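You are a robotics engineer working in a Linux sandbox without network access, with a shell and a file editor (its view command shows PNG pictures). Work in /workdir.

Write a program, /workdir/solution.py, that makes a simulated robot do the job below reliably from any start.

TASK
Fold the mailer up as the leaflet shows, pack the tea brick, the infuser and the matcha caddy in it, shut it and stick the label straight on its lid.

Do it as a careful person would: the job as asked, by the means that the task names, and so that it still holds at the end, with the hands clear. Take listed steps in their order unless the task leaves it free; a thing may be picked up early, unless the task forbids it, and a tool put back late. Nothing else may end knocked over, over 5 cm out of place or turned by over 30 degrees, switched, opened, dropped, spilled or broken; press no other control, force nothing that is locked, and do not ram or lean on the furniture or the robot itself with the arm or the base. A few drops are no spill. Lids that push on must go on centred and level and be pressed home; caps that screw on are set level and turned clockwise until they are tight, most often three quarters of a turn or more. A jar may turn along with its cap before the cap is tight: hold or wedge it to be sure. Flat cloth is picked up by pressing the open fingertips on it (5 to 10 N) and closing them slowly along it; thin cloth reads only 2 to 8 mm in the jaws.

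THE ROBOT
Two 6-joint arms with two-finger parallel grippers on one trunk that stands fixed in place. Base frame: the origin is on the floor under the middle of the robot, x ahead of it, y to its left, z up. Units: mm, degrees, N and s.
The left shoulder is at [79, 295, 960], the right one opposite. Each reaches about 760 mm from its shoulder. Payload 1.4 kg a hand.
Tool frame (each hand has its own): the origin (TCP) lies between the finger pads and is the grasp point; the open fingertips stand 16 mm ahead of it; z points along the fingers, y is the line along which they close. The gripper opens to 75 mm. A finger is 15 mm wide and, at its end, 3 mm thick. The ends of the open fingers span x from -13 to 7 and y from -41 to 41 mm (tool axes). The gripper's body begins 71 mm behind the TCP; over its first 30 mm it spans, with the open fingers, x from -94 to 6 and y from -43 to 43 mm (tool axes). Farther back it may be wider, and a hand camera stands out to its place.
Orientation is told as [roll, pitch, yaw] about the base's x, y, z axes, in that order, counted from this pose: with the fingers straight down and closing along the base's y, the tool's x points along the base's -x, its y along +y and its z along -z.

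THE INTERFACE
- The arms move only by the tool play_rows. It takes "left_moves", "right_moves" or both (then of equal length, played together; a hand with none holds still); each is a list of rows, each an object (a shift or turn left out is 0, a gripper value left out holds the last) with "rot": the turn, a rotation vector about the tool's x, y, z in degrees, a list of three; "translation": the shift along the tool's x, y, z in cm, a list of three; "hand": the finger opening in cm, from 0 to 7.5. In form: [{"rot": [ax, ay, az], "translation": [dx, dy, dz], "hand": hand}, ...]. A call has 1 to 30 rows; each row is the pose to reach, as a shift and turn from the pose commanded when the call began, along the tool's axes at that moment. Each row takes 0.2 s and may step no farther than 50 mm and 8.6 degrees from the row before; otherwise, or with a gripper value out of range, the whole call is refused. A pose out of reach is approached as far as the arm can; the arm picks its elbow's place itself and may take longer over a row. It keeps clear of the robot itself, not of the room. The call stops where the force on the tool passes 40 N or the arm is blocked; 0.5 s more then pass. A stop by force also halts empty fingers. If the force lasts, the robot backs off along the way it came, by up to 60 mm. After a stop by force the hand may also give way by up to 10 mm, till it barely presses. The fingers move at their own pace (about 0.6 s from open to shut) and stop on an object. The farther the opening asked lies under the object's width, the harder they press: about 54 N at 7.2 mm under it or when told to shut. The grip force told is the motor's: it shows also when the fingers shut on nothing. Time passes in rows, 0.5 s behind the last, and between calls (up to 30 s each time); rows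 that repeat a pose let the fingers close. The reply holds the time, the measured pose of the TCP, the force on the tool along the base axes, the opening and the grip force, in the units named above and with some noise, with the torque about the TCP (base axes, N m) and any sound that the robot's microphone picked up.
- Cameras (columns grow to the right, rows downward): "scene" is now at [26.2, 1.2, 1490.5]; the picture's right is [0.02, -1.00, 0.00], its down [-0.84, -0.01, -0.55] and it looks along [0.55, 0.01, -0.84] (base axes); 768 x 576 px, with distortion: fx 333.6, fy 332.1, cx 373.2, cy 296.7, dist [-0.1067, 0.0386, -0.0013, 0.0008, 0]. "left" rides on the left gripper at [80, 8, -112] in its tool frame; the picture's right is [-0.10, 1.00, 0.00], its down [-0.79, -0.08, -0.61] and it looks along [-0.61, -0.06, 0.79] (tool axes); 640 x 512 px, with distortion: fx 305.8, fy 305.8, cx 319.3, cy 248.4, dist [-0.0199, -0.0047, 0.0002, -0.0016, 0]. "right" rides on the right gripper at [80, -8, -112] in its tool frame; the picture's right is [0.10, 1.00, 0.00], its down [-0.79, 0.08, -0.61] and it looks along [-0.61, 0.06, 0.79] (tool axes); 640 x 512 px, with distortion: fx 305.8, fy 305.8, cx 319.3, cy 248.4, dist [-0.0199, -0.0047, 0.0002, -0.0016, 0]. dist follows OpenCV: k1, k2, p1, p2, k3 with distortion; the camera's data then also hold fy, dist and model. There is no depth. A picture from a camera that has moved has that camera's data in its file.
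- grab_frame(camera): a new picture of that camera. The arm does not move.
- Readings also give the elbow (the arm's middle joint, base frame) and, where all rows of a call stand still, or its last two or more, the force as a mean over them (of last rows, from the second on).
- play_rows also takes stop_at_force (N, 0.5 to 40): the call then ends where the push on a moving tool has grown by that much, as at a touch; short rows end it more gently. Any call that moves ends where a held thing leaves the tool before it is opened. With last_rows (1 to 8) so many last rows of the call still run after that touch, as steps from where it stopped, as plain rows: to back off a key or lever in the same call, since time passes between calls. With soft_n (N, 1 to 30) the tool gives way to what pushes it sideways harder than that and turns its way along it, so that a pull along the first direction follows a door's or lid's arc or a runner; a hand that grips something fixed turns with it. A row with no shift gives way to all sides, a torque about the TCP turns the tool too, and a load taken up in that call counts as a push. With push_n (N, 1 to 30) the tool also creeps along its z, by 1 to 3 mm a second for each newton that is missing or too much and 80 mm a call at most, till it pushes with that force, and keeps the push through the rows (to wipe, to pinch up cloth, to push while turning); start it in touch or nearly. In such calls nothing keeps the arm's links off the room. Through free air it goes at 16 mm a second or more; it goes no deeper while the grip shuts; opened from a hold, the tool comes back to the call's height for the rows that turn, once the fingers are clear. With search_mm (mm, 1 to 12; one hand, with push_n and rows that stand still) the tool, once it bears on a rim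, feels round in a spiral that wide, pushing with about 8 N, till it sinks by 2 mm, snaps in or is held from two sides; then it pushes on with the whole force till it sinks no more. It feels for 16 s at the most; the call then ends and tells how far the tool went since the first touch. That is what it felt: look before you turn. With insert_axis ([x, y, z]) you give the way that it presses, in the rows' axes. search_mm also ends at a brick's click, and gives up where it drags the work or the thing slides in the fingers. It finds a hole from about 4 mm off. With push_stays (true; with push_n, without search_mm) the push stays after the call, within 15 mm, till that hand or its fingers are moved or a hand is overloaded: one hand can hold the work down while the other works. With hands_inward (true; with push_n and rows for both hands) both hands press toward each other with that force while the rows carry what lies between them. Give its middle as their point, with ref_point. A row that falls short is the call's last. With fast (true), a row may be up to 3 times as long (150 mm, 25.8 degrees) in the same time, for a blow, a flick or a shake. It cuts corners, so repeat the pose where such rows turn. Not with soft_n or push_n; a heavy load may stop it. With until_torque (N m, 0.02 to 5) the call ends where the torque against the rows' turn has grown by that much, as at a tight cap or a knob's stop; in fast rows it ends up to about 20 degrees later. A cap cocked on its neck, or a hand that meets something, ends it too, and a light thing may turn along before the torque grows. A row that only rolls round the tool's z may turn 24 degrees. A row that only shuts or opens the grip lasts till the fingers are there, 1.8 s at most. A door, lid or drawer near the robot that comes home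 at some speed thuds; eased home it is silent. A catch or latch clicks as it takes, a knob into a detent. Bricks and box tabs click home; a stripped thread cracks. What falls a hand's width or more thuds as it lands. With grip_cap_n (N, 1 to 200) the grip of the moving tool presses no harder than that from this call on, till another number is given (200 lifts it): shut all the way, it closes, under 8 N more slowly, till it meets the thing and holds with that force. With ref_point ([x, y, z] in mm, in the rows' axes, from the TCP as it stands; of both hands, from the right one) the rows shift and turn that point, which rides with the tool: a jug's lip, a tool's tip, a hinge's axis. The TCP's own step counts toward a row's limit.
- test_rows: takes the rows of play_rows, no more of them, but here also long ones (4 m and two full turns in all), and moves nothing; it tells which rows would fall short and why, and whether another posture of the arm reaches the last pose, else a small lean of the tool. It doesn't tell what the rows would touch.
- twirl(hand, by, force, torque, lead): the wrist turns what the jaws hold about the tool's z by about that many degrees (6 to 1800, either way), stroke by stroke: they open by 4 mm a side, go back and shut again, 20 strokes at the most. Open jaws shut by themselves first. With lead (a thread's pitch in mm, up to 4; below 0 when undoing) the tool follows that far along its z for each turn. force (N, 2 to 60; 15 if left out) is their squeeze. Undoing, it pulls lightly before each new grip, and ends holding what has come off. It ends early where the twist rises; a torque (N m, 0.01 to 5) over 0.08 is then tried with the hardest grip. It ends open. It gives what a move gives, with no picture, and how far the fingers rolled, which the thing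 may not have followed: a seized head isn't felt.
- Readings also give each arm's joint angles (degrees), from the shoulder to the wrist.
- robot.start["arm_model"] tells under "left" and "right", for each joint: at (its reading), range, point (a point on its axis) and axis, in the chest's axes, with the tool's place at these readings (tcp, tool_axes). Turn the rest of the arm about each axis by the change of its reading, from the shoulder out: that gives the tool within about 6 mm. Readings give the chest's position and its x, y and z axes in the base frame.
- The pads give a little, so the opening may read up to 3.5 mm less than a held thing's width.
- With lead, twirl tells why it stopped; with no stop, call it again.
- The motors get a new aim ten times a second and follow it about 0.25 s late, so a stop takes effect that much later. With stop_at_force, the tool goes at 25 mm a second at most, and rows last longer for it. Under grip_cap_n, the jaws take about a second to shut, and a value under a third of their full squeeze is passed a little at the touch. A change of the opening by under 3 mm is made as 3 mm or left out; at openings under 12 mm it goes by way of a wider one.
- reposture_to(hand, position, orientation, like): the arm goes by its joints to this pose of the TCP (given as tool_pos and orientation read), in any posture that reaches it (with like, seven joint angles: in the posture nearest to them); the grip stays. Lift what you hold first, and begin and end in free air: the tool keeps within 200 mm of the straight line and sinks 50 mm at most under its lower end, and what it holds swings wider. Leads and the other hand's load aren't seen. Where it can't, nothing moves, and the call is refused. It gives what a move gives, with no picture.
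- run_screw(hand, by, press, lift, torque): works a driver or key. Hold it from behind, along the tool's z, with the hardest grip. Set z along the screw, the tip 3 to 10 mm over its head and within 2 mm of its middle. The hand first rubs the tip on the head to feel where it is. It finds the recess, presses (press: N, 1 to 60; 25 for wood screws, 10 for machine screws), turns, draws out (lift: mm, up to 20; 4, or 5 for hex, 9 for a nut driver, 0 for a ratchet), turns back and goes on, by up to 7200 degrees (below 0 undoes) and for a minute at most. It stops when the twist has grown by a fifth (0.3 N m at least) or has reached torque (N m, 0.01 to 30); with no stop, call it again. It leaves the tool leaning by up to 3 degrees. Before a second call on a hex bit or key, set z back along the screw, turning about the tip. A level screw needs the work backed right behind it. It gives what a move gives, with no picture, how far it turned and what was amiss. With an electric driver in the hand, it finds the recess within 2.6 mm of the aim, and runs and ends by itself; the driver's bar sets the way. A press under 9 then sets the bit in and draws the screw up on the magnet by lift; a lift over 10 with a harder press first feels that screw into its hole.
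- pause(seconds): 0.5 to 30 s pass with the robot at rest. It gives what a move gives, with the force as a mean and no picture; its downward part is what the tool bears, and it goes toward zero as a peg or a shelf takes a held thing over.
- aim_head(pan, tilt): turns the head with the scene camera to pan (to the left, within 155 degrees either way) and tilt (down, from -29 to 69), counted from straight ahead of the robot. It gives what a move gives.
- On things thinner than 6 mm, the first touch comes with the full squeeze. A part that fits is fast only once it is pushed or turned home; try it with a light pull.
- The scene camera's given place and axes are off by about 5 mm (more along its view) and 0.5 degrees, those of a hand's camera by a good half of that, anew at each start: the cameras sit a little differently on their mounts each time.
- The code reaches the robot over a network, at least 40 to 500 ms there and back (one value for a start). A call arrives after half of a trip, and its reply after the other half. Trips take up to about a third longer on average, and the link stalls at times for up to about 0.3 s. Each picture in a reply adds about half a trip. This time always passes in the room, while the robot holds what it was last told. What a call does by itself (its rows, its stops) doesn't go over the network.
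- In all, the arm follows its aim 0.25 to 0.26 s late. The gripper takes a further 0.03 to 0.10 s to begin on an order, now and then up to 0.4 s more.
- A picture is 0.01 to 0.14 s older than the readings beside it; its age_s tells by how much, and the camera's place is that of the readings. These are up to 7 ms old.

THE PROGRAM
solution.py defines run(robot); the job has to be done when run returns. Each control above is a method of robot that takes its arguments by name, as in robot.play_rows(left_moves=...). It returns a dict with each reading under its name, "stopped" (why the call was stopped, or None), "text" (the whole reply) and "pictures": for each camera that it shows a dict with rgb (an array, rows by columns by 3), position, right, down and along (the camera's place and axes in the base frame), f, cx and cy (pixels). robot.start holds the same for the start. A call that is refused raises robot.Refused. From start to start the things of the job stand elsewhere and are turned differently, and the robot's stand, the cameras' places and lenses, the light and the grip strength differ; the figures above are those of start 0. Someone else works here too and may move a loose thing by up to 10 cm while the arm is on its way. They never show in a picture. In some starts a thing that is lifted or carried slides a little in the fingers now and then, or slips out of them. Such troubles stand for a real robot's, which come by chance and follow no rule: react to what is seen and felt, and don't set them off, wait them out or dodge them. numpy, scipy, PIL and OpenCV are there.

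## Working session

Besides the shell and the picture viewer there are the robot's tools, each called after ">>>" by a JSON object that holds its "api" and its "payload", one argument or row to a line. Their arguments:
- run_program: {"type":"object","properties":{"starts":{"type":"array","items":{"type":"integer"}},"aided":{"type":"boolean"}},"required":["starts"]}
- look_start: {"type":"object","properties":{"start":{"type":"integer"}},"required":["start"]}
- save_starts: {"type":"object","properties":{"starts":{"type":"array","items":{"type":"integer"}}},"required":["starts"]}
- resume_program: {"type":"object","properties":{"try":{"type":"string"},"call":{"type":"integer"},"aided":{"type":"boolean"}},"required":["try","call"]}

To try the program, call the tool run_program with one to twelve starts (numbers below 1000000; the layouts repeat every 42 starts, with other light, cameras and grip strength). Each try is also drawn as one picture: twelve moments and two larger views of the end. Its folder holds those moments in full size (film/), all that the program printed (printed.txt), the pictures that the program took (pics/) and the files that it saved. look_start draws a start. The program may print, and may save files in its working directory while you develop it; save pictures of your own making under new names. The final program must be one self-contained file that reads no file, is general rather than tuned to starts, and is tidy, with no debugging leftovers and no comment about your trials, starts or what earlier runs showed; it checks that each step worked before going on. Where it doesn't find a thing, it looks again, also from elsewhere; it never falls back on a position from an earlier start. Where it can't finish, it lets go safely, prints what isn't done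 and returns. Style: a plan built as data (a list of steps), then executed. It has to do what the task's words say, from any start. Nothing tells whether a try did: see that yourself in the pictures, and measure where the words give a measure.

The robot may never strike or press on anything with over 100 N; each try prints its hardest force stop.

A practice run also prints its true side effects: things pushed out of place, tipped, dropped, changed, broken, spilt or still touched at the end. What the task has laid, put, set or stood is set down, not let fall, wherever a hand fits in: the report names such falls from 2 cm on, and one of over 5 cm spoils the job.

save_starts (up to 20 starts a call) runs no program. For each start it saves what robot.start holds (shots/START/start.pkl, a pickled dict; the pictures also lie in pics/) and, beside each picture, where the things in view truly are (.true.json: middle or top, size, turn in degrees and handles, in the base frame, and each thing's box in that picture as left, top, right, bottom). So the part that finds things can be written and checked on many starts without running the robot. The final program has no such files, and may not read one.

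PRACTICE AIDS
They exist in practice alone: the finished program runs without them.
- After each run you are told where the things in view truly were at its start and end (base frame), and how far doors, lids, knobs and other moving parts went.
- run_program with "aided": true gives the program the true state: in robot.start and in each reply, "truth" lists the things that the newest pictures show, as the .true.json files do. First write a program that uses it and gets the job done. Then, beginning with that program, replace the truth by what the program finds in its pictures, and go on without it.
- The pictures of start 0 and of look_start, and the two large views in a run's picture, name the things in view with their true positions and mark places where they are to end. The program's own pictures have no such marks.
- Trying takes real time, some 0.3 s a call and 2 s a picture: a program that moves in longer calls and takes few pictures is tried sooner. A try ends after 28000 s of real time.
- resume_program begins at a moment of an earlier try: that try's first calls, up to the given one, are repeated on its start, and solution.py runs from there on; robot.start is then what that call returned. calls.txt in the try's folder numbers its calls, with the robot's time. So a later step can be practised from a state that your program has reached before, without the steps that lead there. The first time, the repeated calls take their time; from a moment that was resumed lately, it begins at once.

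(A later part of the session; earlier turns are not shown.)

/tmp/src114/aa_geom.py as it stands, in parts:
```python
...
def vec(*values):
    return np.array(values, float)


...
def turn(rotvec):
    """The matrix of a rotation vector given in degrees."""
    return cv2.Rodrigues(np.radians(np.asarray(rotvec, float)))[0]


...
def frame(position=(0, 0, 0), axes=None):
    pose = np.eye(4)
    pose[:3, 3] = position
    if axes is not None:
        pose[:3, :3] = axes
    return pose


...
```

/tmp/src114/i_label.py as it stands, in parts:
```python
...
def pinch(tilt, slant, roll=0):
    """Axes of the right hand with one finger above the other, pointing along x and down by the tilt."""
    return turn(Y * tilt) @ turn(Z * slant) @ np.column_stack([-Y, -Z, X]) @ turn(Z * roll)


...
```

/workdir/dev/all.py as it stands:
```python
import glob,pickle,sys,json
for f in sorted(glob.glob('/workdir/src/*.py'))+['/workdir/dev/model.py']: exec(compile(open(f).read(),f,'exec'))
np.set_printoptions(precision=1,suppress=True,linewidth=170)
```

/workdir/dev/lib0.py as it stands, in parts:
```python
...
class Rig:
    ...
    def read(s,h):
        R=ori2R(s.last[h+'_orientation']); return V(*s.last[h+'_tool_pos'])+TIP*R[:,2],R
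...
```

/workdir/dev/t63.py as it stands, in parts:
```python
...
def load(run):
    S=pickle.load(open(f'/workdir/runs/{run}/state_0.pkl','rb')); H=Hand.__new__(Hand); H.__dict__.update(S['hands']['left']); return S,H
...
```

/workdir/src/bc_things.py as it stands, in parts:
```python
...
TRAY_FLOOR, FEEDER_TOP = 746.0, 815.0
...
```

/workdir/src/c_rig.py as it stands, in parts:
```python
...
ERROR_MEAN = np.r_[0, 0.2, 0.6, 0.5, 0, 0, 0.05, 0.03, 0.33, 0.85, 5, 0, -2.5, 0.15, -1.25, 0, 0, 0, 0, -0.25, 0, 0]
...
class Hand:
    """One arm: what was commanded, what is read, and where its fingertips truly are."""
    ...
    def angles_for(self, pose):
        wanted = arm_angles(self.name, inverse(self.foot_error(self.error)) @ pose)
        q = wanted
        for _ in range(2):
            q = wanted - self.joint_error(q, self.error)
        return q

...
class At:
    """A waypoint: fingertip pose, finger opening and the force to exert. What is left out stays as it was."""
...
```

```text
Trouble trying to prise the front wall off the table: stopped in row 27 (left hand): the force on the tool passed its limit at 40 N (the readings are from after the stop); the commanded pose is now the measured one
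Trouble trying to fold the front wall up: stopped in row 2 (right hand): the force on the tool passed its limit at 40 N (the readings are from after the stop); the commanded pose is now the measured one
Trouble trying to fold the front wall up: stopped in row 1 (right hand): the force on the tool passed its limit at 40 N (the readings are from after the stop); the commanded pose is now the measured one
The mailer is packed, shut and labelled.

start 192: the program ran to its end; ended at 795 s after 378 calls; force stops 0; side effects: none; picture: runs/120_start192/film.png
truly, at the start (base frame, mm): mailer middle [354.0, -21.0, 741.0], turned -79.0 degrees; tea brick middle [418.0, 350.0, 755.0], turned -107.0 degrees; mailer inside top [358.0, -20.0, 743.0], turned -79.0 degrees; infuser middle [496.0, 324.0, 757.0], turned -111.0 degrees; matcha caddy middle [346.0, 387.0, 757.0], turned -111.0 degrees; label middle [392.0, -308.0, 815.0], turned -117.0 degrees; mailer front wall middle [273.0, -36.0, 741.0], turned to 0.0 degrees (shut 90.0, open 0.0); mailer left front ear middle [253.0, 76.0, 741.0], turned to -0.0 degrees (shut 90.0, open 0.0); mailer right front ear middle [295.0, -148.0, 741.0], turned to -0.0 degrees (shut 90.0, open 0.0); mailer left outer wall middle [332.0, 98.0, 741.0], turned to -0.0 degrees (shut 90.0, open 0.0); mailer right outer wall middle [376.0, -140.0, 741.0], turned to -0.0 degrees (shut 90.0, open 0.0); mailer back wall middle [436.0, -5.0, 741.0], turned to -0.0 degrees (shut 90.0, open 0.0); mailer left wall top middle [326.0, 129.0, 741.0], turned to 0.0 degrees (shut 90.0, open 0.0); mailer right wall top middle [382.0, -170.0, 741.0], turned to 0.0 degrees (shut 90.0, open 0.0); mailer left inner wall middle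 [320.0, 158.0, 741.0], turned to 0.0 degrees (shut 90.0, open 0.0); mailer left back ear middle [413.0, 107.0, 741.0], turned to 0.0 degrees (shut 90.0, open 0.0)
truly, at the end (base frame, mm): mailer middle [394.0, 25.0, 741.0], turned -89.0 degrees; label middle [395.0, 7.0, 796.0], turned -88.0 degrees; mailer left wall top middle [392.0, 115.0, 797.0], turned to 80.9 degrees (shut 90.0, open 0.0); mailer right wall top middle [396.0, -65.0, 797.0], turned to 80.8 degrees (shut 90.0, open 0.0); mailer left outer wall middle [392.0, 118.0, 769.0], turned to 89.6 degrees (shut 90.0, open 0.0); mailer right outer wall middle [396.0, -69.0, 769.0], turned to 89.6 degrees (shut 90.0, open 0.0); mailer left inner wall middle [392.0, 111.0, 771.0], turned to 98.2 degrees (shut 90.0, open 0.0); mailer right inner wall middle [396.0, -62.0, 771.0], turned to 98.4 degrees (shut 90.0, open 0.0); label feeder middle [428.0, -326.0, 777.0], turned -117.0 degrees; order tray middle [424.0, 352.0, 744.0], turned -111.0 degrees; mailer lid middle [395.0, 25.0, 794.0], turned to 91.5 degrees (shut 90.0, open 0.0); mailer back wall middle [449.0, 26.0, 769.0], turned to 91.0 degrees (shut 90.0, open 0.0); mailer front wall middle [338.0, 24.0, 769.0], turned to 89.4 degrees (shut 90.0, open 0.0); mailer leaflet middle [779.0, -37.0, 873.0], turned -90.0 degrees
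truly, parts that move: mailer front wall turns from 90 (shut) to 0 (open) degrees: 0 at the start, 0 to 141.1 on the way, 89.4 at the end; mailer left front ear turns from 90 (shut) to 0 (open) degrees: -0 at the start, -13.3 to 154.1 on the way, 89.5 at the end; mailer right front ear turns from 90 (shut) to 0 (open) degrees: -0 at the start, -13.3 to 154.6 on the way, 89.5 at the end; mailer left outer wall turns from 90 (shut) to 0 (open) degrees: -0 at the start, -0 to 90.1 on the way, 89.6 at the end; mailer right outer wall turns from 90 (shut) to 0 (open) degrees: -0 at the start, -0.1 to 90.3 on the way, 89.6 at the end; mailer back wall turns from 90 (shut) to 0 (open) degrees: -0 at the start, -0.9 to 160.9 on the way, 91 at the end; mailer left wall top turns from 90 (shut) to 0 (open) degrees: 0 at the start, 0 to 98.2 on the way, 80.9 at the end; mailer right wall top turns from 90 (shut) to 0 (open) degrees: 0 at the start, 0 to 98.4 on the way, 80.8 at the end
The mailer is packed, shut and labelled.

start 193: the program ran to its end; ended at 753 s after 355 calls; force stops 0; side effects: none; picture: runs/120_start193/film.png
truly, at the start (base frame, mm): mailer middle [438.0, 117.0, 741.0], turned -99.0 degrees; tea brick middle [544.0, 462.0, 755.0], turned -78.0 degrees; mailer inside top [442.0, 117.0, 743.0], turned -99.0 degrees; infuser middle [626.0, 477.0, 757.0], turned -82.0 degrees; matcha caddy middle [464.0, 460.0, 757.0], turned -82.0 degrees; label middle [508.0, -214.0, 815.0], turned -87.0 degrees; label feeder middle [548.0, -211.0, 777.0], turned -87.0 degrees; mailer right inner wall middle [410.0, -63.0, 741.0], turned to 0.0 degrees (shut 90.0, open 0.0); mailer right wall top middle [414.0, -33.0, 741.0], turned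 to 0.0 degrees (shut 90.0, open 0.0); mailer right outer wall middle [419.0, -2.0, 741.0], turned to -0.0 degrees (shut 90.0, open 0.0); mailer right front ear middle [339.0, 17.0, 741.0], turned to -0.0 degrees (shut 90.0, open 0.0); mailer left front ear middle [375.0, 243.0, 741.0], turned to -0.0 degrees (shut 90.0, open 0.0)
truly, at the end (base frame, mm): mailer middle [396.0, 47.0, 741.0], turned -90.0 degrees; label middle [397.0, 28.0, 796.0], turned -90.0 degrees; mailer left wall top middle [397.0, 138.0, 797.0], turned to 80.3 degrees (shut 90.0, open 0.0); mailer right wall top middle [396.0, -43.0, 797.0], turned to 80.2 degrees (shut 90.0, open 0.0); mailer left outer wall middle [397.0, 141.0, 769.0], turned to 89.6 degrees (shut 90.0, open 0.0); mailer left inner wall middle [397.0, 134.0, 771.0], turned to 98.8 degrees (shut 90.0, open 0.0); mailer right outer wall middle [396.0, -46.0, 769.0], turned to 89.6 degrees (shut 90.0, open 0.0); mailer right inner wall middle [396.0, -39.0, 771.0], turned to 99.0 degrees (shut 90.0, open 0.0); label feeder middle [548.0, -211.0, 777.0], turned -87.0 degrees; mailer lid middle [397.0, 47.0, 794.0], turned to 91.5 degrees (shut 90.0, open 0.0); mailer back wall middle [451.0, 47.0, 769.0], turned to 91.0 degrees (shut 90.0, open 0.0); mailer front wall middle [341.0, 48.0, 769.0], turned to 89.4 degrees (shut 90.0, open 0.0); order tray middle [549.0, 466.0, 744.0], turned -82.0 degrees
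truly, parts that move: mailer right inner wall turns from 90 (shut) to 0 (open) degrees: 0 at the start, 0 to 110.9 on the way, 99 at the end; mailer right wall top turns from 90 (shut) to 0 (open) degrees: 0 at the start, 0 to 98.2 on the way, 80.2 at the end; mailer right outer wall turns from 90 (shut) to 0 (open) degrees: -0 at the start, -0.1 to 90.1 on the way, 89.6 at the end; mailer right front ear turns from 90 (shut) to 0 (open) degrees: -0 at the start, -5 to 155 on the way, 89.5 at the end; mailer left front ear turns from 90 (shut) to 0 (open) degrees: -0 at the start, -5 to 154.7 on the way, 89.5 at the end; mailer left inner wall turns from 90 (shut) to 0 (open) degrees: 0 at the start, 0 to 111.4 on the way, 98.8 at the end; mailer left wall top turns from 90 (shut) to 0 (open) degrees: 0 at the start, 0 to 98.2 on the way, 80.3 at the end; mailer left outer wall turns from 90 (shut) to 0 (open) degrees: -0 at the start, -0 to 90 on the way, 89.6 at the end
The mailer is packed, shut and labelled.

start 194: the program ran to its end; ended at 823 s after 355 calls; force stops 0; side effects: none; picture: runs/120_start194/film.png
truly, at the start (base frame, mm): mailer middle [471.0, -66.0, 741.0], turned -75.0 degrees; tea brick middle [540.0, 288.0, 755.0], turned -106.0 degrees; mailer inside top [475.0, -65.0, 743.0], turned -75.0 degrees; infuser middle [619.0, 263.0, 757.0], turned -110.0 degrees; matcha caddy middle [468.0, 323.0, 757.0], turned -110.0 degrees; label middle [482.0, -355.0, 815.0], turned -112.0 degrees; label feeder middle [519.0, -370.0, 777.0], turned -112.0 degrees; mailer right front ear middle [421.0, -197.0, 741.0], turned to -0.0 degrees (shut 90.0, open 0.0); mailer right inner wall middle [518.0, -242.0, 741.0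], turned to 0.0 degrees (shut 90.0, open 0.0); mailer right wall top middle [510.0, -213.0, 741.0], turned to 0.0 degrees (shut 90.0, open 0.0); mailer right outer wall middle [502.0, -183.0, 741.0], turned to -0.0 degrees (shut 90.0, open 0.0); mailer front wall middle [391.0, -87.0, 741.0], turned to 0.0 degrees (shut 90.0, open 0.0); order tray middle [546.0, 290.0, 744.0], turned -110.0 degrees
truly, at the end (base frame, mm): mailer middle [394.0, -22.0, 741.0], turned -92.0 degrees; label middle [394.0, -41.0, 796.0], turned -93.0 degrees; mailer left wall top middle [398.0, 68.0, 797.0], turned to 80.5 degrees (shut 90.0, open 0.0); mailer right wall top middle [391.0, -112.0, 797.0], turned to 80.3 degrees (shut 90.0, open 0.0); mailer left outer wall middle [398.0, 72.0, 769.0], turned to 89.6 degrees (shut 90.0, open 0.0); mailer left inner wall middle [398.0, 65.0, 771.0], turned to 98.6 degrees (shut 90.0, open 0.0); mailer right outer wall middle [391.0, -115.0, 769.0], turned to 89.6 degrees (shut 90.0, open 0.0); mailer right inner wall middle [391.0, -108.0, 771.0], turned to 98.8 degrees (shut 90.0, open 0.0); label feeder middle [519.0, -370.0, 777.0], turned -112.0 degrees; mailer lid middle [395.0, -22.0, 794.0], turned to 91.5 degrees (shut 90.0, open 0.0); order tray middle [546.0, 290.0, 744.0], turned -110.0 degrees; mailer tuck flap middle [342.0, -20.0, 768.0], turned to 88.0 degrees (shut 90.0, open 0.0); mailer back wall middle [449.0, -24.0, 769.0], turned to 91.0 degrees (shut 90.0, open 0.0); mailer front wall middle [339.0, -19.0, 769.0], turned to 89.4 degrees (shut 90.0, open 0.0)
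truly, parts that move: mailer right front ear turns from 90 (shut) to 0 (open) degrees: -0 at the start, -14.4 to 154.7 on the way, 89.5 at the end; mailer right inner wall turns from 90 (shut) to 0 (open) degrees: 0 at the start, 0 to 111.2 on the way, 98.8 at the end; mailer right wall top turns from 90 (shut) to 0 (open) degrees: 0 at the start, 0 to 98.6 on the way, 80.3 at the end; mailer right outer wall turns from 90 (shut) to 0 (open) degrees: -0 at the start, -0.1 to 90.2 on the way, 89.6 at the end; mailer front wall turns from 90 (shut) to 0 (open) degrees: 0 at the start, 0 to 141.7 on the way, 89.4 at the end; mailer left outer wall turns from 90 (shut) to 0 (open) degrees: -0 at the start, -0 to 90.1 on the way, 89.6 at the end; mailer left wall top turns from 90 (shut) to 0 (open) degrees: 0.1 at the start, 0.1 to 98 on the way, 80.5 at the end; mailer left inner wall turns from 90 (shut) to 0 (open) degrees: 0.1 at the start, 0 to 112.7 on the way, 98.6 at the end
Trouble trying to fold the left wing: stopped in row 22 (left hand): the held thing left the tool; the commanded pose is now the measured one
The mailer is packed, shut and labelled.

start 195: the program ran to its end; ended at 954 s after 454 calls; force stops 2, the hardest at 40 N; side effects: none; picture: runs/120_start195/film.png
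truly, at the start (base frame, mm): mailer middle [306.0, -11.0, 741.0], turned -84.0 degrees; tea brick middle [354.0, 318.0, 755.0], turned -84.0 degrees; mailer inside top [310.0, -11.0, 743.0], turned -84.0 degrees; infuser middle [436.0, 324.0, 757.0], turned -88.0 degrees; matcha caddy middle [273.0, 325.0, 757.0], turned -88.0 degrees; label middle [310.0, -390.0, 815.0], turned -89.0 degrees; mailer front wall middle [224.0, -20.0, 741.0], turned to 0.0 degrees (shut 90.0, open 0.0); mailer right front ear middle [237.0, -134.0, 741.0], turned to -0.0 degrees (shut 90.0, open 0.0); mailer right outer wall middle [319.0, -132.0, 741.0], turned to -0.0 degrees (shut 90.0, open 0.0); mailer back wall middle [389.0, -2.0, 741.0], turned to -0.0 degrees (shut 90.0, open 0.0); mailer right wall top middle [323.0, -162.0, 741.0], turned to 0.0 degrees (shut 90.0, open 0.0); mailer left front ear middle [212.0, 93.0, 741.0], turned to -0.0 degrees (shut 90.0, open 0.0); mailer left outer wall middle [293.0, 109.0, 741.0], turned to -0.0 degrees (shut 90.0, open 0.0); mailer right back ear middle [400.0, -116.0, 741.0], turned to 0.0 degrees (shut 90.0, open 0.0); mailer right inner wall middle [326.0, -192.0, 741.0], turned to 0.0 degrees (shut 90.0, open 0.0); mailer left wall top middle [289.0, 140.0, 741.0], turned to 0.0 degrees (shut 90.0, open 0.0)
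truly, at the end (base frame, mm): mailer middle [392.0, 22.0, 741.0], turned -89.0 degrees; label middle [389.0, 9.0, 796.0], turned -83.0 degrees; mailer right wall top middle [394.0, -69.0, 797.0], turned to 80.6 degrees (shut 90.0, open 0.0); mailer left wall top middle [390.0, 112.0, 797.0], turned to 83.2 degrees (shut 90.0, open 0.0); mailer right outer wall middle [394.0, -72.0, 769.0], turned to 89.6 degrees (shut 90.0, open 0.0); mailer left outer wall middle [390.0, 115.0, 769.0], turned to 89.5 degrees (shut 90.0, open 0.0); mailer right inner wall middle [394.0, -65.0, 771.0], turned to 98.6 degrees (shut 90.0, open 0.0); mailer left inner wall middle [390.0, 108.0, 770.0], turned to 96.0 degrees (shut 90.0, open 0.0); order tray middle [358.0, 322.0, 744.0], turned -88.0 degrees; mailer lid middle [392.0, 22.0, 794.0], turned to 91.5 degrees (shut 90.0, open 0.0); label feeder middle [349.0, -390.0, 777.0], turned -89.0 degrees; mailer back wall middle [447.0, 23.0, 769.0], turned to 91.0 degrees (shut 90.0, open 0.0); mailer front wall middle [336.0, 20.0, 769.0], turned to 89.4 degrees (shut 90.0, open 0.0); mailer leaflet middle [731.0, 10.0, 873.0], turned -80.0 degrees
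truly, parts that move: mailer front wall turns from 90 (shut) to 0 (open) degrees: 0 at the start, 0 to 140.1 on the way, 89.4 at the end; mailer right front ear turns from 90 (shut) to 0 (open) degrees: -0 at the start, -11.6 to 154.9 on the way, 89.5 at the end; mailer right outer wall turns from 90 (shut) to 0 (open) degrees: -0 at the start, -0.1 to 90.4 on the way, 89.6 at the end; mailer back wall turns from 90 (shut) to 0 (open) degrees: -0 at the start, -0.7 to 160.6 on the way, 91 at the end; mailer right wall top turns from 90 (shut) to 0 (open) degrees: 0 at the start, 0 to 98.4 on the way, 80.6 at the end; mailer left front ear turns from 90 (shut) to 0 (open) degrees: -0 at the start, -11.6 to 153.6 on the way, 89.5 at the end; mailer left outer wall turns from 90 (shut) to 0 (open) degrees: -0 at the start, -0 to 90 on the way, 89.5 at the end; mailer right back ear turns from 90 (shut) to 0 (open) degrees: 0 at the start, -72.9 to 158.6 on the way, 89.5 at the end
Trouble trying to prise the front wall off the table: stopped in row 26 (left hand): the force on the tool passed its limit at 40 N (the readings are from after the stop); the commanded pose is now the measured one
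Trouble trying to stick the label on: stopped in row 13 (right hand): the force on the tool passed its limit at 40 N (the readings are from after the stop); the commanded pose is now the measured one
Trouble trying to stick the label on: the label has stayed on its feeder
Trouble trying to stick the label on: the label has stayed on its feeder
Trouble trying to stick the label on: the label has stayed on its feeder
Not done: stick the label on

start 196: the program ran to its end; ended at 895 s after 367 calls; force stops 0; side effects: none; picture: runs/120_start196/film.png
truly, at the start (base frame, mm): mailer middle [348.0, -35.0, 741.0], turned -93.0 degrees; tea brick middle [403.0, 368.0, 755.0], turned 68.0 degrees; mailer inside top [352.0, -35.0, 743.0], turned -93.0 degrees; infuser middle [327.0, 401.0, 757.0], turned 64.0 degrees; matcha caddy middle [471.0, 325.0, 757.0], turned 64.0 degrees; label middle [357.0, -344.0, 815.0], turned -98.0 degrees; mailer front wall middle [266.0, -30.0, 741.0], turned to 0.0 degrees (shut 90.0, open 0.0); mailer right front ear middle [261.0, -144.0, 741.0], turned to -0.0 degrees (shut 90.0, open 0.0); mailer left inner wall middle [358.0, 147.0, 741.0], turned to 0.0 degrees (shut 90.0, open 0.0); order tray middle [397.0, 367.0, 744.0], turned 64.0 degrees; mailer right outer wall middle [342.0, -155.0, 741.0], turned to -0.0 degrees (shut 90.0, open 0.0); mailer left wall top middle [356.0, 117.0, 741.0], turned to 0.0 degrees (shut 90.0, open 0.0); mailer left front ear middle [273.0, 84.0, 741.0], turned to -0.0 degrees (shut 90.0, open 0.0); mailer right wall top middle [340.0, -186.0, 741.0], turned to 0.0 degrees (shut 90.0, open 0.0); mailer back wall middle [431.0, -39.0, 741.0], turned to -0.0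 degrees (shut 90.0, open 0.0); mailer left outer wall middle [355.0, 86.0, 741.0], turned to -0.0 degrees (shut 90.0, open 0.0)
truly, at the end (base frame, mm): mailer middle [389.0, 28.0, 741.0], turned -90.0 degrees; label middle [392.0, 4.0, 796.0], turned -89.0 degrees; mailer left wall top middle [389.0, 118.0, 797.0], turned to 80.4 degrees (shut 90.0, open 0.0); mailer right wall top middle [390.0, -63.0, 797.0], turned to 82.4 degrees (shut 90.0, open 0.0); mailer left outer wall middle [389.0, 121.0, 769.0], turned to 89.6 degrees (shut 90.0, open 0.0); mailer right outer wall middle [390.0, -66.0, 769.0], turned to 89.5 degrees (shut 90.0, open 0.0); mailer left inner wall middle [389.0, 114.0, 771.0], turned to 98.8 degrees (shut 90.0, open 0.0); mailer right inner wall middle [390.0, -59.0, 770.0], turned to 96.8 degrees (shut 90.0, open 0.0); order tray middle [397.0, 367.0, 744.0], turned 64.0 degrees; label feeder middle [396.0, -349.0, 777.0], turned -98.0 degrees; mailer lid middle [390.0, 28.0, 794.0], turned to 91.5 degrees (shut 90.0, open 0.0); mailer back wall middle [444.0, 28.0, 769.0], turned to 91.0 degrees (shut 90.0, open 0.0); mailer front wall middle [334.0, 27.0, 769.0], turned to 89.4 degrees (shut 90.0, open 0.0); mailer leaflet middle [789.0, 22.0, 873.0], turned -95.0 degrees
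truly, parts that move: mailer front wall turns from 90 (shut) to 0 (open) degrees: 0 at the start, 0 to 137 on the way, 89.4 at the end; mailer right front ear turns from 90 (shut) to 0 (open) degrees: -0 at the start, -4.2 to 155 on the way, 89.5 at the end; mailer left inner wall turns from 90 (shut) to 0 (open) degrees: 0 at the start, 0 to 110.5 on the way, 98.8 at the end; mailer right outer wall turns from 90 (shut) to 0 (open) degrees: -0 at the start, -0.1 to 90.2 on the way, 89.5 at the end; mailer left wall top turns from 90 (shut) to 0 (open) degrees: 0 at the start, 0 to 98 on the way, 80.4 at the end; mailer left front ear turns from 90 (shut) to 0 (open) degrees: -0 at the start, -4.2 to 152.9 on the way, 89.5 at the end; mailer right wall top turns from 90 (shut) to 0 (open) degrees: 0 at the start, 0 to 98.4 on the way, 82.4 at the end; mailer back wall turns from 90 (shut) to 0 (open) degrees: -0 at the start, -0.9 to 159.8 on the way, 91 at the end
The mailer is packed, shut and labelled.

start 197: the program ran to its end; ended at 811 s after 383 calls; force stops 0; side effects: none; picture: runs/120_start197/film.png
truly, at the start (base frame, mm): mailer middle [475.0, 47.0, 741.0], turned -106.0 degrees; tea brick middle [545.0, 354.0, 755.0], turned 89.0 degrees; mailer inside top [479.0, 46.0, 743.0], turned -106.0 degrees; infuser middle [462.0, 356.0, 757.0], turned 85.0 degrees; matcha caddy middle [624.0, 338.0, 757.0], turned 85.0 degrees; label middle [534.0, -300.0, 815.0], turned -107.0 degrees; mailer right front ear middle [364.0, -39.0, 741.0], turned to -0.0 degrees (shut 90.0, open 0.0); mailer right wall top middle [432.0, -99.0, 741.0], turned to 0.0 degrees (shut 90.0, open 0.0); mailer right inner wall middle [423.0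, -128.0, 741.0], turned to 0.0 degrees (shut 90.0, open 0.0); mailer right outer wall middle [441.0, -69.0, 741.0], turned to -0.0 degrees (shut 90.0, open 0.0); mailer front wall middle [395.0, 70.0, 741.0], turned to 0.0 degrees (shut 90.0, open 0.0); mailer right back ear middle [521.0, -85.0, 741.0], turned to 0.0 degrees (shut 90.0, open 0.0); mailer left front ear middle [429.0, 180.0, 741.0], turned to -0.0 degrees (shut 90.0, open 0.0); mailer back wall middle [555.0, 24.0, 741.0], turned to -0.0 degrees (shut 90.0, open 0.0); mailer left outer wall middle [509.0, 163.0, 741.0], turned to -0.0 degrees (shut 90.0, open 0.0); mailer right lid wing middle [605.0, -97.0, 741.0], turned to 0.0 degrees (shut 90.0, open 0.0)
truly, at the end (base frame, mm): mailer middle [427.0, 36.0, 741.0], turned -90.0 degrees; label middle [424.0, 16.0, 796.0], turned -90.0 degrees; mailer left wall top middle [427.0, 126.0, 797.0], turned to 80.9 degrees (shut 90.0, open 0.0); mailer right wall top middle [427.0, -55.0, 797.0], turned to 80.6 degrees (shut 90.0, open 0.0); mailer left outer wall middle [427.0, 129.0, 769.0], turned to 89.6 degrees (shut 90.0, open 0.0); mailer right outer wall middle [427.0, -58.0, 769.0], turned to 89.6 degrees (shut 90.0, open 0.0); mailer left inner wall middle [427.0, 122.0, 771.0], turned to 98.3 degrees (shut 90.0, open 0.0); mailer right inner wall middle [427.0, -51.0, 771.0], turned to 98.5 degrees (shut 90.0, open 0.0); mailer lid middle [427.0, 36.0, 794.0], turned to 91.5 degrees (shut 90.0, open 0.0); order tray middle [540.0, 350.0, 744.0], turned 85.0 degrees; mailer front wall middle [371.0, 35.0, 769.0], turned to 89.4 degrees (shut 90.0, open 0.0); mailer tuck flap middle [374.0, 35.0, 768.0], turned to 88.0 degrees (shut 90.0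, open 0.0); mailer back wall middle [482.0, 36.0, 769.0], turned to 91.0 degrees (shut 90.0, open 0.0); label feeder middle [572.0, -311.0, 777.0], turned -107.0 degrees
truly, parts that move: mailer right front ear turns from 90 (shut) to 0 (open) degrees: -0 at the start, -4.3 to 154.6 on the way, 89.5 at the end; mailer right wall top turns from 90 (shut) to 0 (open) degrees: 0 at the start, 0 to 98.3 on the way, 80.6 at the end; mailer right inner wall turns from 90 (shut) to 0 (open) degrees: 0 at the start, 0 to 111.6 on the way, 98.5 at the end; mailer right outer wall turns from 90 (shut) to 0 (open) degrees: -0 at the start, -0.1 to 90.4 on the way, 89.6 at the end; mailer front wall turns from 90 (shut) to 0 (open) degrees: 0 at the start, 0 to 137.2 on the way, 89.4 at the end; mailer right back ear turns from 90 (shut) to 0 (open) degrees: 0 at the start, -73.8 to 156.5 on the way, 89.5 at the end; mailer left front ear turns from 90 (shut) to 0 (open) degrees: -0 at the start, -4.3 to 154 on the way, 89.5 at the end; mailer back wall turns from 90 (shut) to 0 (open) degrees: -0 at the start, -0.9 to 161.1 on the way, 91 at the end
The mailer is packed, shut and labelled.

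start 198: the program ran to its end; ended at 727 s after 345 calls; force stops 0; side effects: none; picture: runs/120_start198/film.png
truly, at the start (base frame, mm): mailer middle [420.0, -76.0, 741.0], turned -98.0 degrees; tea brick middle [488.0, 322.0, 755.0], turned 109.0 degrees; mailer inside top [424.0, -76.0, 743.0], turned -98.0 degrees; infuser middle [409.0, 297.0, 757.0], turned 105.0 degrees; matcha caddy middle [568.0, 334.0, 757.0], turned 105.0 degrees; label middle [472.0, -388.0, 815.0], turned -94.0 degrees; label feeder middle [511.0, -391.0, 777.0], turned -94.0 degrees; mailer right inner wall middle [396.0, -256.0, 741.0], turned to 0.0 degrees (shut 90.0, open 0.0); mailer right wall top middle [400.0, -226.0, 741.0], turned to 0.0 degrees (shut 90.0, open 0.0); mailer right front ear middle [324.0, -178.0, 741.0], turned to -0.0 degrees (shut 90.0, open 0.0); mailer right outer wall middle [404.0, -196.0, 741.0], turned to -0.0 degrees (shut 90.0, open 0.0); order tray middle [484.0, 317.0, 744.0], turned 105.0 degrees; mailer right back ear middle [486.0, -200.0, 741.0], turned to 0.0 degrees (shut 90.0, open 0.0); mailer front wall middle [338.0, -65.0, 741.0], turned to 0.0 degrees (shut 90.0, open 0.0); mailer right lid wing middle [571.0, -198.0, 741.0], turned to 0.0 degrees (shut 90.0, open 0.0)
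truly, at the end (base frame, mm): mailer middle [388.0, 23.0, 741.0], turned -90.0 degrees; label middle [387.0, 1.0, 796.0], turned -91.0 degrees; mailer left wall top middle [388.0, 113.0, 797.0], turned to 80.6 degrees (shut 90.0, open 0.0); mailer right wall top middle [387.0, -68.0, 797.0], turned to 80.4 degrees (shut 90.0, open 0.0); mailer left outer wall middle [388.0, 116.0, 769.0], turned to 89.6 degrees (shut 90.0, open 0.0); mailer left inner wall middle [388.0, 109.0, 771.0], turned to 98.6 degrees (shut 90.0, open 0.0); mailer right outer wall middle [387.0, -71.0, 769.0], turned to 89.6 degrees (shut 90.0, open 0.0); mailer right inner wall middle [387.0, -64.0, 771.0], turned to 98.8 degrees (shut 90.0, open 0.0); order tray middle [484.0, 317.0, 744.0], turned 105.0 degrees; mailer lid middle [388.0, 23.0, 794.0], turned to 91.5 degrees (shut 90.0, open 0.0); mailer back wall middle [443.0, 22.0, 769.0], turned to 91.0 degrees (shut 90.0, open 0.0); mailer front wall middle [332.0, 23.0, 769.0], turned to 89.4 degrees (shut 90.0, open 0.0); label feeder middle [511.0, -391.0, 777.0], turned -94.0 degrees
truly, parts that move: mailer right inner wall turns from 90 (shut) to 0 (open) degrees: 0 at the start, 0 to 111 on the way, 98.8 at the end; mailer right wall top turns from 90 (shut) to 0 (open) degrees: 0 at the start, 0 to 98.3 on the way, 80.4 at the end; mailer right front ear turns from 90 (shut) to 0 (open) degrees: -0 at the start, -4 to 154.9 on the way, 89.5 at the end; mailer right outer wall turns from 90 (shut) to 0 (open) degrees: -0 at the start, -0.1 to 90.3 on the way, 89.6 at the end; mailer right back ear turns from 90 (shut) to 0 (open) degrees: 0 at the start, -73.2 to 155.9 on the way, 89.5 at the end; mailer front wall turns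 from 90 (shut) to 0 (open) degrees: 0 at the start, 0 to 137 on the way, 89.4 at the end; mailer right lid wing turns from 90 (shut) to 0 (open) degrees: 0 at the start, 0 to 163.1 on the way, 95.4 at the end; mailer left outer wall turns from 90 (shut) to 0 (open) degrees: -0 at the start, -0 to 90.2 on the way, 89.6 at the end
The mailer is packed, shut and labelled.

start 199: the program ran to its end; ended at 706 s after 350 calls; force stops 0; side effects: none; picture: runs/120_start199/film.png
truly, at the start (base frame, mm): mailer middle [322.0, 12.0, 741.0], turned -110.0 degrees; tea brick middle [405.0, 365.0, 755.0], turned -115.0 degrees; mailer inside top [326.0, 11.0, 743.0], turned -110.0 degrees; infuser middle [479.0, 328.0, 757.0], turned -119.0 degrees; matcha caddy middle [340.0, 412.0, 757.0], turned -119.0 degrees; label middle [353.0, -322.0, 815.0], turned -88.0 degrees; mailer right outer wall middle [281.0, -102.0, 741.0], turned to -0.0 degrees (shut 90.0, open 0.0); mailer right front ear middle [206.0, -68.0, 741.0], turned to -0.0 degrees (shut 90.0, open 0.0); mailer right wall top middle [270.0, -131.0, 741.0], turned to 0.0 degrees (shut 90.0, open 0.0); mailer front wall middle [244.0, 40.0, 741.0], turned to 0.0 degrees (shut 90.0, open 0.0); mailer right back ear middle [360.0, -123.0, 741.0], turned to 0.0 degrees (shut 90.0, open 0.0); mailer right inner wall middle [260.0, -159.0, 741.0], turned to 0.0 degrees (shut 90.0, open 0.0); mailer back wall middle [400.0, -16.0, 741.0], turned to -0.0 degrees (shut 90.0, open 0.0); mailer left front ear middle [284.0, 147.0, 741.0], turned to -0.0 degrees (shut 90.0, open 0.0); mailer left outer wall middle [363.0, 126.0, 741.0], turned to -0.0 degrees (shut 90.0, open 0.0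); mailer right lid wing middle [443.0, -140.0, 741.0], turned to 0.0 degrees (shut 90.0, open 0.0)
truly, at the end (base frame, mm): mailer middle [393.0, 30.0, 741.0], turned -90.0 degrees; label middle [395.0, 9.0, 796.0], turned -90.0 degrees; mailer left wall top middle [393.0, 120.0, 797.0], turned to 81.5 degrees (shut 90.0, open 0.0); mailer right wall top middle [393.0, -61.0, 797.0], turned to 80.4 degrees (shut 90.0, open 0.0); mailer left outer wall middle [393.0, 123.0, 769.0], turned to 89.5 degrees (shut 90.0, open 0.0); mailer right outer wall middle [393.0, -64.0, 769.0], turned to 89.6 degrees (shut 90.0, open 0.0); mailer left inner wall middle [393.0, 116.0, 771.0], turned to 97.7 degrees (shut 90.0, open 0.0); mailer right inner wall middle [393.0, -57.0, 771.0], turned to 98.8 degrees (shut 90.0, open 0.0); label feeder middle [393.0, -321.0, 777.0], turned -88.0 degrees; order tray middle [411.0, 366.0, 744.0], turned -119.0 degrees; mailer lid middle [394.0, 30.0, 794.0], turned to 91.5 degrees (shut 90.0, open 0.0); mailer back wall middle [448.0, 30.0, 769.0], turned to 91.0 degrees (shut 90.0, open 0.0); mailer front wall middle [337.0, 30.0, 769.0], turned to 89.4 degrees (shut 90.0, open 0.0); mailer leaflet middle [787.0, -25.0, 873.0], turned -98.0 degrees
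truly, parts that move: mailer right outer wall turns from 90 (shut) to 0 (open) degrees: -0 at the start, -0.1 to 90.3 on the way, 89.6 at the end; mailer right front ear turns from 90 (shut) to 0 (open) degrees: -0 at the start, -3.8 to 154.2 on the way, 89.5 at the end; mailer right wall top turns from 90 (shut) to 0 (open) degrees: 0 at the start, 0 to 98.3 on the way, 80.4 at the end; mailer front wall turns from 90 (shut) to 0 (open) degrees: 0 at the start, 0 to 137 on the way, 89.4 at the end; mailer right back ear turns from 90 (shut) to 0 (open) degrees: 0 at the start, -72.7 to 157 on the way, 89.5 at the end; mailer right inner wall turns from 90 (shut) to 0 (open) degrees: 0 at the start, 0 to 111.8 on the way, 98.8 at the end; mailer back wall turns from 90 (shut) to 0 (open) degrees: -0 at the start, -0.6 to 160.7 on the way, 91 at the end; mailer left front ear turns from 90 (shut) to 0 (open) degrees: -0 at the start, -3.8 to 153.6 on the way, 89.5 at the end
The mailer is packed, shut and labelled.

start 200: the program ran to its end; ended at 814 s after 344 calls; force stops 0; side effects: none; picture: runs/120_start200/film.png
truly, at the start (base frame, mm): mailer middle [425.0, -114.0, 741.0], turned -86.0 degrees; tea brick middle [490.0, 222.0, 755.0], turned 69.0 degrees; mailer inside top [429.0, -114.0, 743.0], turned -86.0 degrees; infuser middle [413.0, 253.0, 757.0], turned 65.0 degrees; matcha caddy middle [559.0, 180.0, 757.0], turned 65.0 degrees; label middle [414.0, -453.0, 815.0], turned -78.0 degrees; mailer front wall middle [343.0, -120.0, 741.0], turned to 0.0 degrees (shut 90.0, open 0.0); mailer right front ear middle [352.0, -234.0, 741.0], turned to -0.0 degrees (shut 90.0, open 0.0); mailer left front ear middle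 [336.0, -6.0, 741.0], turned to -0.0 degrees (shut 90.0, open 0.0); mailer right outer wall middle [434.0, -235.0, 741.0], turned to -0.0 degrees (shut 90.0, open 0.0); mailer right wall top middle [436.0, -265.0, 741.0], turned to 0.0 degrees (shut 90.0, open 0.0); mailer left outer wall middle [417.0, 7.0, 741.0], turned to -0.0 degrees (shut 90.0, open 0.0); mailer right inner wall middle [438.0, -296.0, 741.0], turned to 0.0 degrees (shut 90.0, open 0.0); mailer back wall middle [508.0, -108.0, 741.0], turned to -0.0 degrees (shut 90.0, open 0.0); mailer left wall top middle [415.0, 38.0, 741.0], turned to 0.0 degrees (shut 90.0, open 0.0); mailer right back ear middle [515.0, -222.0, 741.0], turned to 0.0 degrees (shut 90.0, open 0.0)
truly, at the end (base frame, mm): mailer middle [376.0, -40.0, 741.0], turned -90.0 degrees; label middle [373.0, -65.0, 796.0], turned -90.0 degrees; mailer left wall top middle [375.0, 50.0, 797.0], turned to 80.9 degrees (shut 90.0, open 0.0); mailer right wall top middle [376.0, -130.0, 797.0], turned to 80.2 degrees (shut 90.0, open 0.0); mailer left outer wall middle [375.0, 54.0, 769.0], turned to 89.6 degrees (shut 90.0, open 0.0); mailer right outer wall middle [376.0, -133.0, 769.0], turned to 89.6 degrees (shut 90.0, open 0.0); mailer left inner wall middle [375.0, 46.0, 771.0], turned to 98.2 degrees (shut 90.0, open 0.0); mailer right inner wall middle [376.0, -126.0, 771.0], turned to 98.9 degrees (shut 90.0, open 0.0); order tray middle [484.0, 220.0, 744.0], turned 65.0 degrees; mailer lid middle [376.0, -40.0, 794.0], turned to 91.5 degrees (shut 90.0, open 0.0); label feeder middle [453.0, -445.0, 777.0], turned -78.0 degrees; mailer back wall middle [431.0, -40.0, 769.0], turned to 91.0 degrees (shut 90.0, open 0.0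); mailer front wall middle [320.0, -40.0, 769.0], turned to 89.4 degrees (shut 90.0, open 0.0); mailer leaflet middle [803.0, -73.0, 873.0], turned -92.0 degrees
truly, parts that move: mailer front wall turns from 90 (shut) to 0 (open) degrees: 0 at the start, 0 to 136.8 on the way, 89.4 at the end; mailer right front ear turns from 90 (shut) to 0 (open) degrees: -0 at the start, -3.8 to 155.1 on the way, 89.5 at the end; mailer left front ear turns from 90 (shut) to 0 (open) degrees: -0 at the start, -3.8 to 152.9 on the way, 89.5 at the end; mailer right outer wall turns from 90 (shut) to 0 (open) degrees: -0 at the start, -0.1 to 90.3 on the way, 89.6 at the end; mailer right wall top turns from 90 (shut) to 0 (open) degrees: 0 at the start, 0 to 98.4 on the way, 80.2 at the end; mailer left outer wall turns from 90 (shut) to 0 (open) degrees: -0 at the start, -0 to 90 on the way, 89.6 at the end; mailer right inner wall turns from 90 (shut) to 0 (open) degrees: 0 at the start, 0 to 112.9 on the way, 98.9 at the end; mailer back wall turns from 90 (shut) to 0 (open) degrees: -0 at the start, -0.7 to 159.7 on the way, 91 at the end
Trouble trying to prise the front wall off the table: stopped in row 12 (left hand): the held thing left the tool; the commanded pose is now the measured one
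The mailer is packed, shut and labelled.
```

View /workdir/runs/120_start195/film.png

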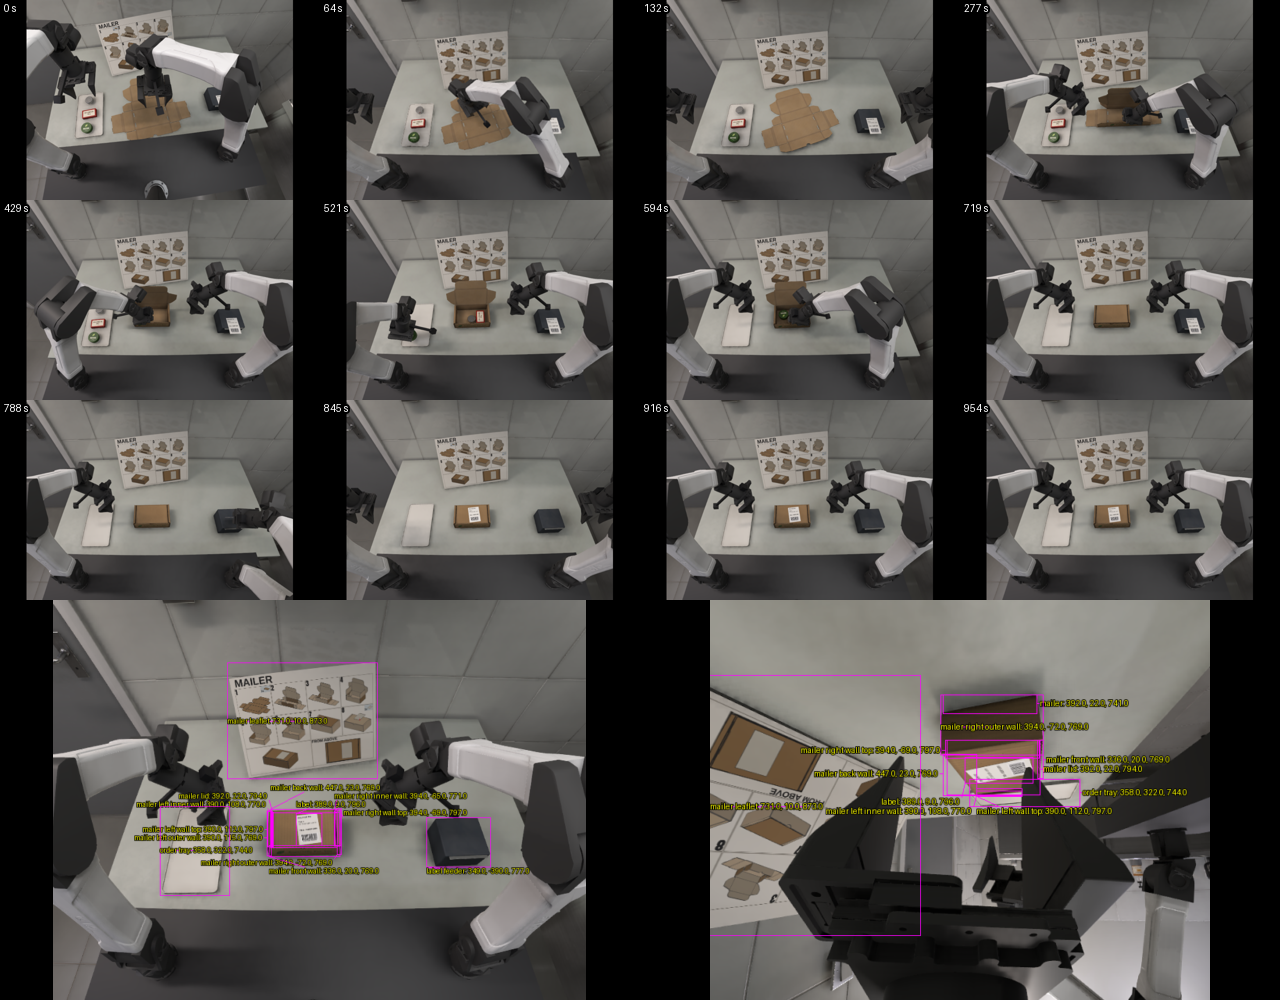

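```bash
cd /workdir && sed -n '300,420p' runs/120_start195/calls.txt | cut -c1-110 | grep -n -E "reposture|grab|stop" | head -50; ls runs/120_start195/pics | tail -42 | grep png | tr '\n' ' '; cat dev/rebuild.py | head -30
```

```text
5:304 662.0 s grab_frame
6:305 662.4 s grab_frame
7:306 662.7 s grab_frame
14:313 691.7 s grab_frame
15:314 692.0 s grab_frame
16:315 692.4 s grab_frame
27:326 719.0 s grab_frame
28:327 719.4 s grab_frame
29:328 719.7 s grab_frame
34:333 734.1 s grab_frame
35:334 734.5 s grab_frame
36:335 734.8 s grab_frame
38:337 740.5 s grab_frame
40:339 743.6 s reposture_to
44:343 752.3 s reposture_to
45:344 753.2 s reposture_to
53:352 766.5 s grab_frame
54:353 766.9 s grab_frame
55:354 767.3 s grab_frame
56:355 768.2 s grab_frame
58:357 772.3 s grab_frame
60:359 775.3 s reposture_to
65:364 787.1 s grab_frame
66:365 787.6 s grab_frame
67:366 787.9 s grab_frame
85:384 835.3 s grab_frame
86:385 835.6 s grab_frame
87:386 836.0 s grab_frame
88:387 837.1 s grab_frame
90:389 841.2 s grab_frame
92:391 844.9 s grab_frame
94:393 848.8 s grab_frame
96:395 851.5 s reposture_to
101:400 862.4 s grab_frame
110:409 880.1 s grab_frame
111:410 880.5 s grab_frame
112:411 880.9 s grab_frame
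113:412 881.9 s grab_frame
115:414 884.3 s grab_frame
117:416 887.0 s reposture_to
419_scene.png 421_right.png 423_scene.png 425_right.png 432_right.png 441_scene.png 442_left.png 443_right.png 444_scene.png 446_right.png 453_right.png 462_scene.png 463_left.png 464_right.png 465_scene.png 467_right.png 474_right.png 483_scene.png 484_left.png 485_right.png 486_scene.png # rebuilds the calibration of an unaided run from its pictures: rebuild.py run t  -> runs/run/state_0.pkl
exec(open('/workdir/dev/data.py').read())
run=sys.argv[1]; d=f'/workdir/runs/{run}'
fs=[f for f in sorted(glob.glob(d+'/pics/*.png'),key=lambda f:int(f.split('/')[-1].split('_')[0])) if '/000_' not in f]
S=pickle.load(open(f"/workdir/shots/{run.split('start')[1]}/start.pkl",'rb'))
M={h:inverse(Hand(h,S).reading)@Picture(S['pictures'][h]).pose for h in HANDS}
class Replay:
    Refused=KeyError; start=S
    def reply(s,**k):
        r=dict(S,text='',stopped=None)
        for h in HANDS:
            p=pic(next(f for f in fs if f.endswith(h+'.png'))).pose@inverse(M[h])
            r[h+'_tool_pos']=(p@frame(-TIP*Z))[:3,3]; r[h+'_orientation']=Rotation.from_matrix(p[:3,:3]@FINGERS_DOWN).as_euler('xyz',degrees=True)
        return r
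    play_rows=aim_head=reposture_to=reply
    def grab_frame(s,camera):
        f=fs.pop(0); assert f.endswith(camera+'.png'),(f,camera); m=json.load(open(f[:-4]+'.json')); m['rgb']=np.array(Image.open(f).convert('RGB')); return dict(pictures={camera:m})
g=Rig(Replay()); j=Job(g)
for st in PLAN[:4]: print(st[0],carry_out(j,*st))
for h,H in g.hands.items(): print(h,H.error,H.misfits)
pickle.dump(dict(n=0,t=float(sys.argv[2]),hands={h:H.__dict__ for h,H in g.hands.items()},all={},rig=dict(tints=g.tints,head_error=g.head_error),job={k:v for k,v in j.__dict__.items() if k not in('rig','hands')}),open(d+'/state_0.pkl','wb'))
```

```bash
cd /workdir && sed -n '336,372p' runs/120_start195/calls.txt | cut -c1-160; ls runs/120_start195/pics | grep png | sort -n | awk -F_ '$1>=360 && $1<=420' | tr '\n' ' '; grep -n "label" runs/1[01][0-9]_start*/printed.txt | grep Trouble | cut -c1-170 | head -20
python3 - <<'E'
exec(open('/workdir/dev/data.py').read())
R=pickle.load(open('/workdir/dev/rooms.pkl','rb'))
H=Hand.__new__(Hand); H.name='right'; H.error=ERROR_MEAN.copy()
for k,r in sorted(R.items()):
    t=r['T'].get('label')
    if not t: continue
    label=frame((*t['centre'][:2],FEEDER_TOP),turn(Z*(t['yaw']+90)))
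    def under(way, x, z, opening): return At(label @ frame((x - 43, 0, z), pinch(*way)) @ frame((2, -opening / 2, 13)), opening)
    def room(way): return H.room(under(way, 0, -5, 44), under(way, 32, 105, 0))
    def merit(way): return min(room(way), 8) - np.abs(vec(*way) - (45, 0, 0)).sum() / 15
    way = max(itertools.product((40, 45, 50, 55, 60), (-15, -10, -5, 0, 5, 10), (0, 10, 20, 30)), key=merit)
    if way!=(45,0,0): print(k,np.int32(t['centre'][:2]),int(t['yaw']+90),way,round(room(way),1),H.angles_for(under(way,0,-5,44).pose).round(), 'room45',round(room((45,0,0)),1))
E
```

```text
336 740.3 s play_rows
337 740.5 s grab_frame
338 742.0 s play_rows
339 743.6 s reposture_to
340 746.0 s play_rows
341 747.5 s play_rows
342 751.3 s play_rows
343 752.3 s reposture_to
344 753.2 s reposture_to
345 754.2 s play_rows
346 755.1 s play_rows
347 756.3 s play_rows
348 757.9 s play_rows
349 759.4 s play_rows
350 762.8 s play_rows
351 766.3 s play_rows
352 766.5 s grab_frame
353 766.9 s grab_frame
354 767.3 s grab_frame
355 768.2 s grab_frame
356 772.0 s play_rows
357 772.3 s grab_frame
358 773.7 s play_rows
359 775.3 s reposture_to
360 777.7 s play_rows
361 779.2 s play_rows
362 783.7 s play_rows
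363 786.9 s play_rows
364 787.1 s grab_frame
365 787.6 s grab_frame
366 787.9 s grab_frame
367 792.5 s play_rows
368 795.5 s play_rows
369 800.6 s play_rows
370 801.8 s play_rows
371 803.8 s play_rows
372 805.9 s play_rows
364_scene.png 365_left.png 366_right.png 368_right.png 383_scene.png 384_left.png 385_right.png 386_scene.png 388_right.png 395_right.png 396_scene.png 397_left.png 416_scene.png 417_left.png 418_right.png 419_scene.png runs/107_start27/printed.txt:1:Trouble trying to stick the label on: the label has stayed on its feeder
3 [ 299 -394] 6 (60, 0, 10) 7.9 [ -27.  -21.  166.    9.   15. -110.] room45 -7.7
4 [ 450 -351] 32 (45, -5, 20) 8.8 [ -19.   12.  147.  -15.   29. -109.] room45 -15.9
10 [ 398 -332] 25 (45, -5, 10) 9.6 [ -13.   -0.  164.  -25.   21. -108.] room45 -4.9
12 [ 388 -300] 4 (45, -5, 0) 8.1 [ 15.   1. 167. -32. -13. -82.] room45 6.9
14 [ 357 -416] -4 (50, 0, 0) 8.8 [ -22.   -7.  166.  -19.   11. -104.] room45 4.2
16 [ 403 -376] 27 (45, -10, 20) 10.9 [ -23.    3.  159.  -23.   25. -107.] room45 -19.0
17 [ 407 -410] 8 (45, -10, 0) 10.0 [ -17.    7.  163.  -36.    8. -108.] room45 2.9
18 [ 359 -304] 2 (55, 0, 0) 11.0 [ 11.  -9. 164. -10.  -5. -82.] room45 1.4
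21 [ 308 -369] -25 (55, 0, 0) 7.9 [  8. -16. 167.  -2. -18. -62.] room45 -0.2
23 [ 348 -356] -3 (55, 0, 0) 8.8 [ -3. -12. 166.  -9.  -0. -90.] room45 -0.9
27 [ 310 -390] 0 (60, 0, 0) 8.1 [ -19.  -20.  167.    4.    9. -107.] room45 -5.2
28 [ 357 -344] -8 (50, -5, 0) 8.6 [ 10.  -6. 166. -19. -16. -76.] room45 2.3
31 [ 353 -322] 2 (55, 0, 0) 9.2 [  5. -12. 166. -10.  -2. -87.] room45 -0.5
32 [ 414 -453] 12 (45, 0, 20) 9.5 [ -36.   10.  146.  -11.   31. -109.] room45 -10.6
37 [ 462 -391] 15 (45, 0, 10) 11.2 [ -20.   13.  146.  -19.   24. -107.] room45 1.4
38 [ 348 -330] 15 (55, 0, 0) 7.9 [  -8.  -15.  167.   -6.   13. -109.] room45 -1.0
40 [ 299 -367] 21 (55, 0, 30) 9.3 [ -33.  -19.  164.   12.   27. -109.] room45 -29.6
41 [ 317 -268] 4 (60, 0, 0) 10.1 [ 25. -16. 165.   3. -10. -71.] room45 -3.2
```

>>> {"api": "save_starts", "payload": {
  "starts": [195]
}}

```text
shots/195: start.pkl, pics/000_scene.true.json, pics/000_right.true.json, pics/000_left.true.json
```

```bash
cd /workdir/runs/120_start195/pics && python3 - <<'E'
import cv2,numpy as np
a=cv2.imread('368_right.png');b=cv2.imread('388_right.png');c=cv2.imread('395_right.png');d=cv2.imread('396_scene.png')
d=cv2.resize(d[260:420,520:720],(640,512),interpolation=cv2.INTER_CUBIC)
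cv2.imwrite('/tmp/a.png',np.vstack([np.hstack([a,b]),np.hstack([c,d])]))
E
cd /workdir; timeout 300 python3 dev/rebuild.py 120_start195 735
```

```text
find the things True
slide the blank within reach True
calibrate the left arm True
calibrate the right arm True
left [ 0.8  0.8 -0.3  1.2 -1.  -1.1  0.1  0.   0.3  0.8  4.   3.2 -1.8  0.1 -1.4  0.   1.4  0.4  1.3 -0.2 -0.   0. ] [1.8 1.2 1.6 2.4 2.4 1.2 1.7 1.6]
right [ 0.1  0.3  0.3  1.8  0.6  1.8  0.   0.   0.4  0.8 13.2  0.7 -2.4  0.2 -1.   0.  -2.1 -0.2  0.9 -0.3 -0.2 -0.3] [3.4 2.9 1.6 1.5 2.5 1.6 5.1 2.2]
```

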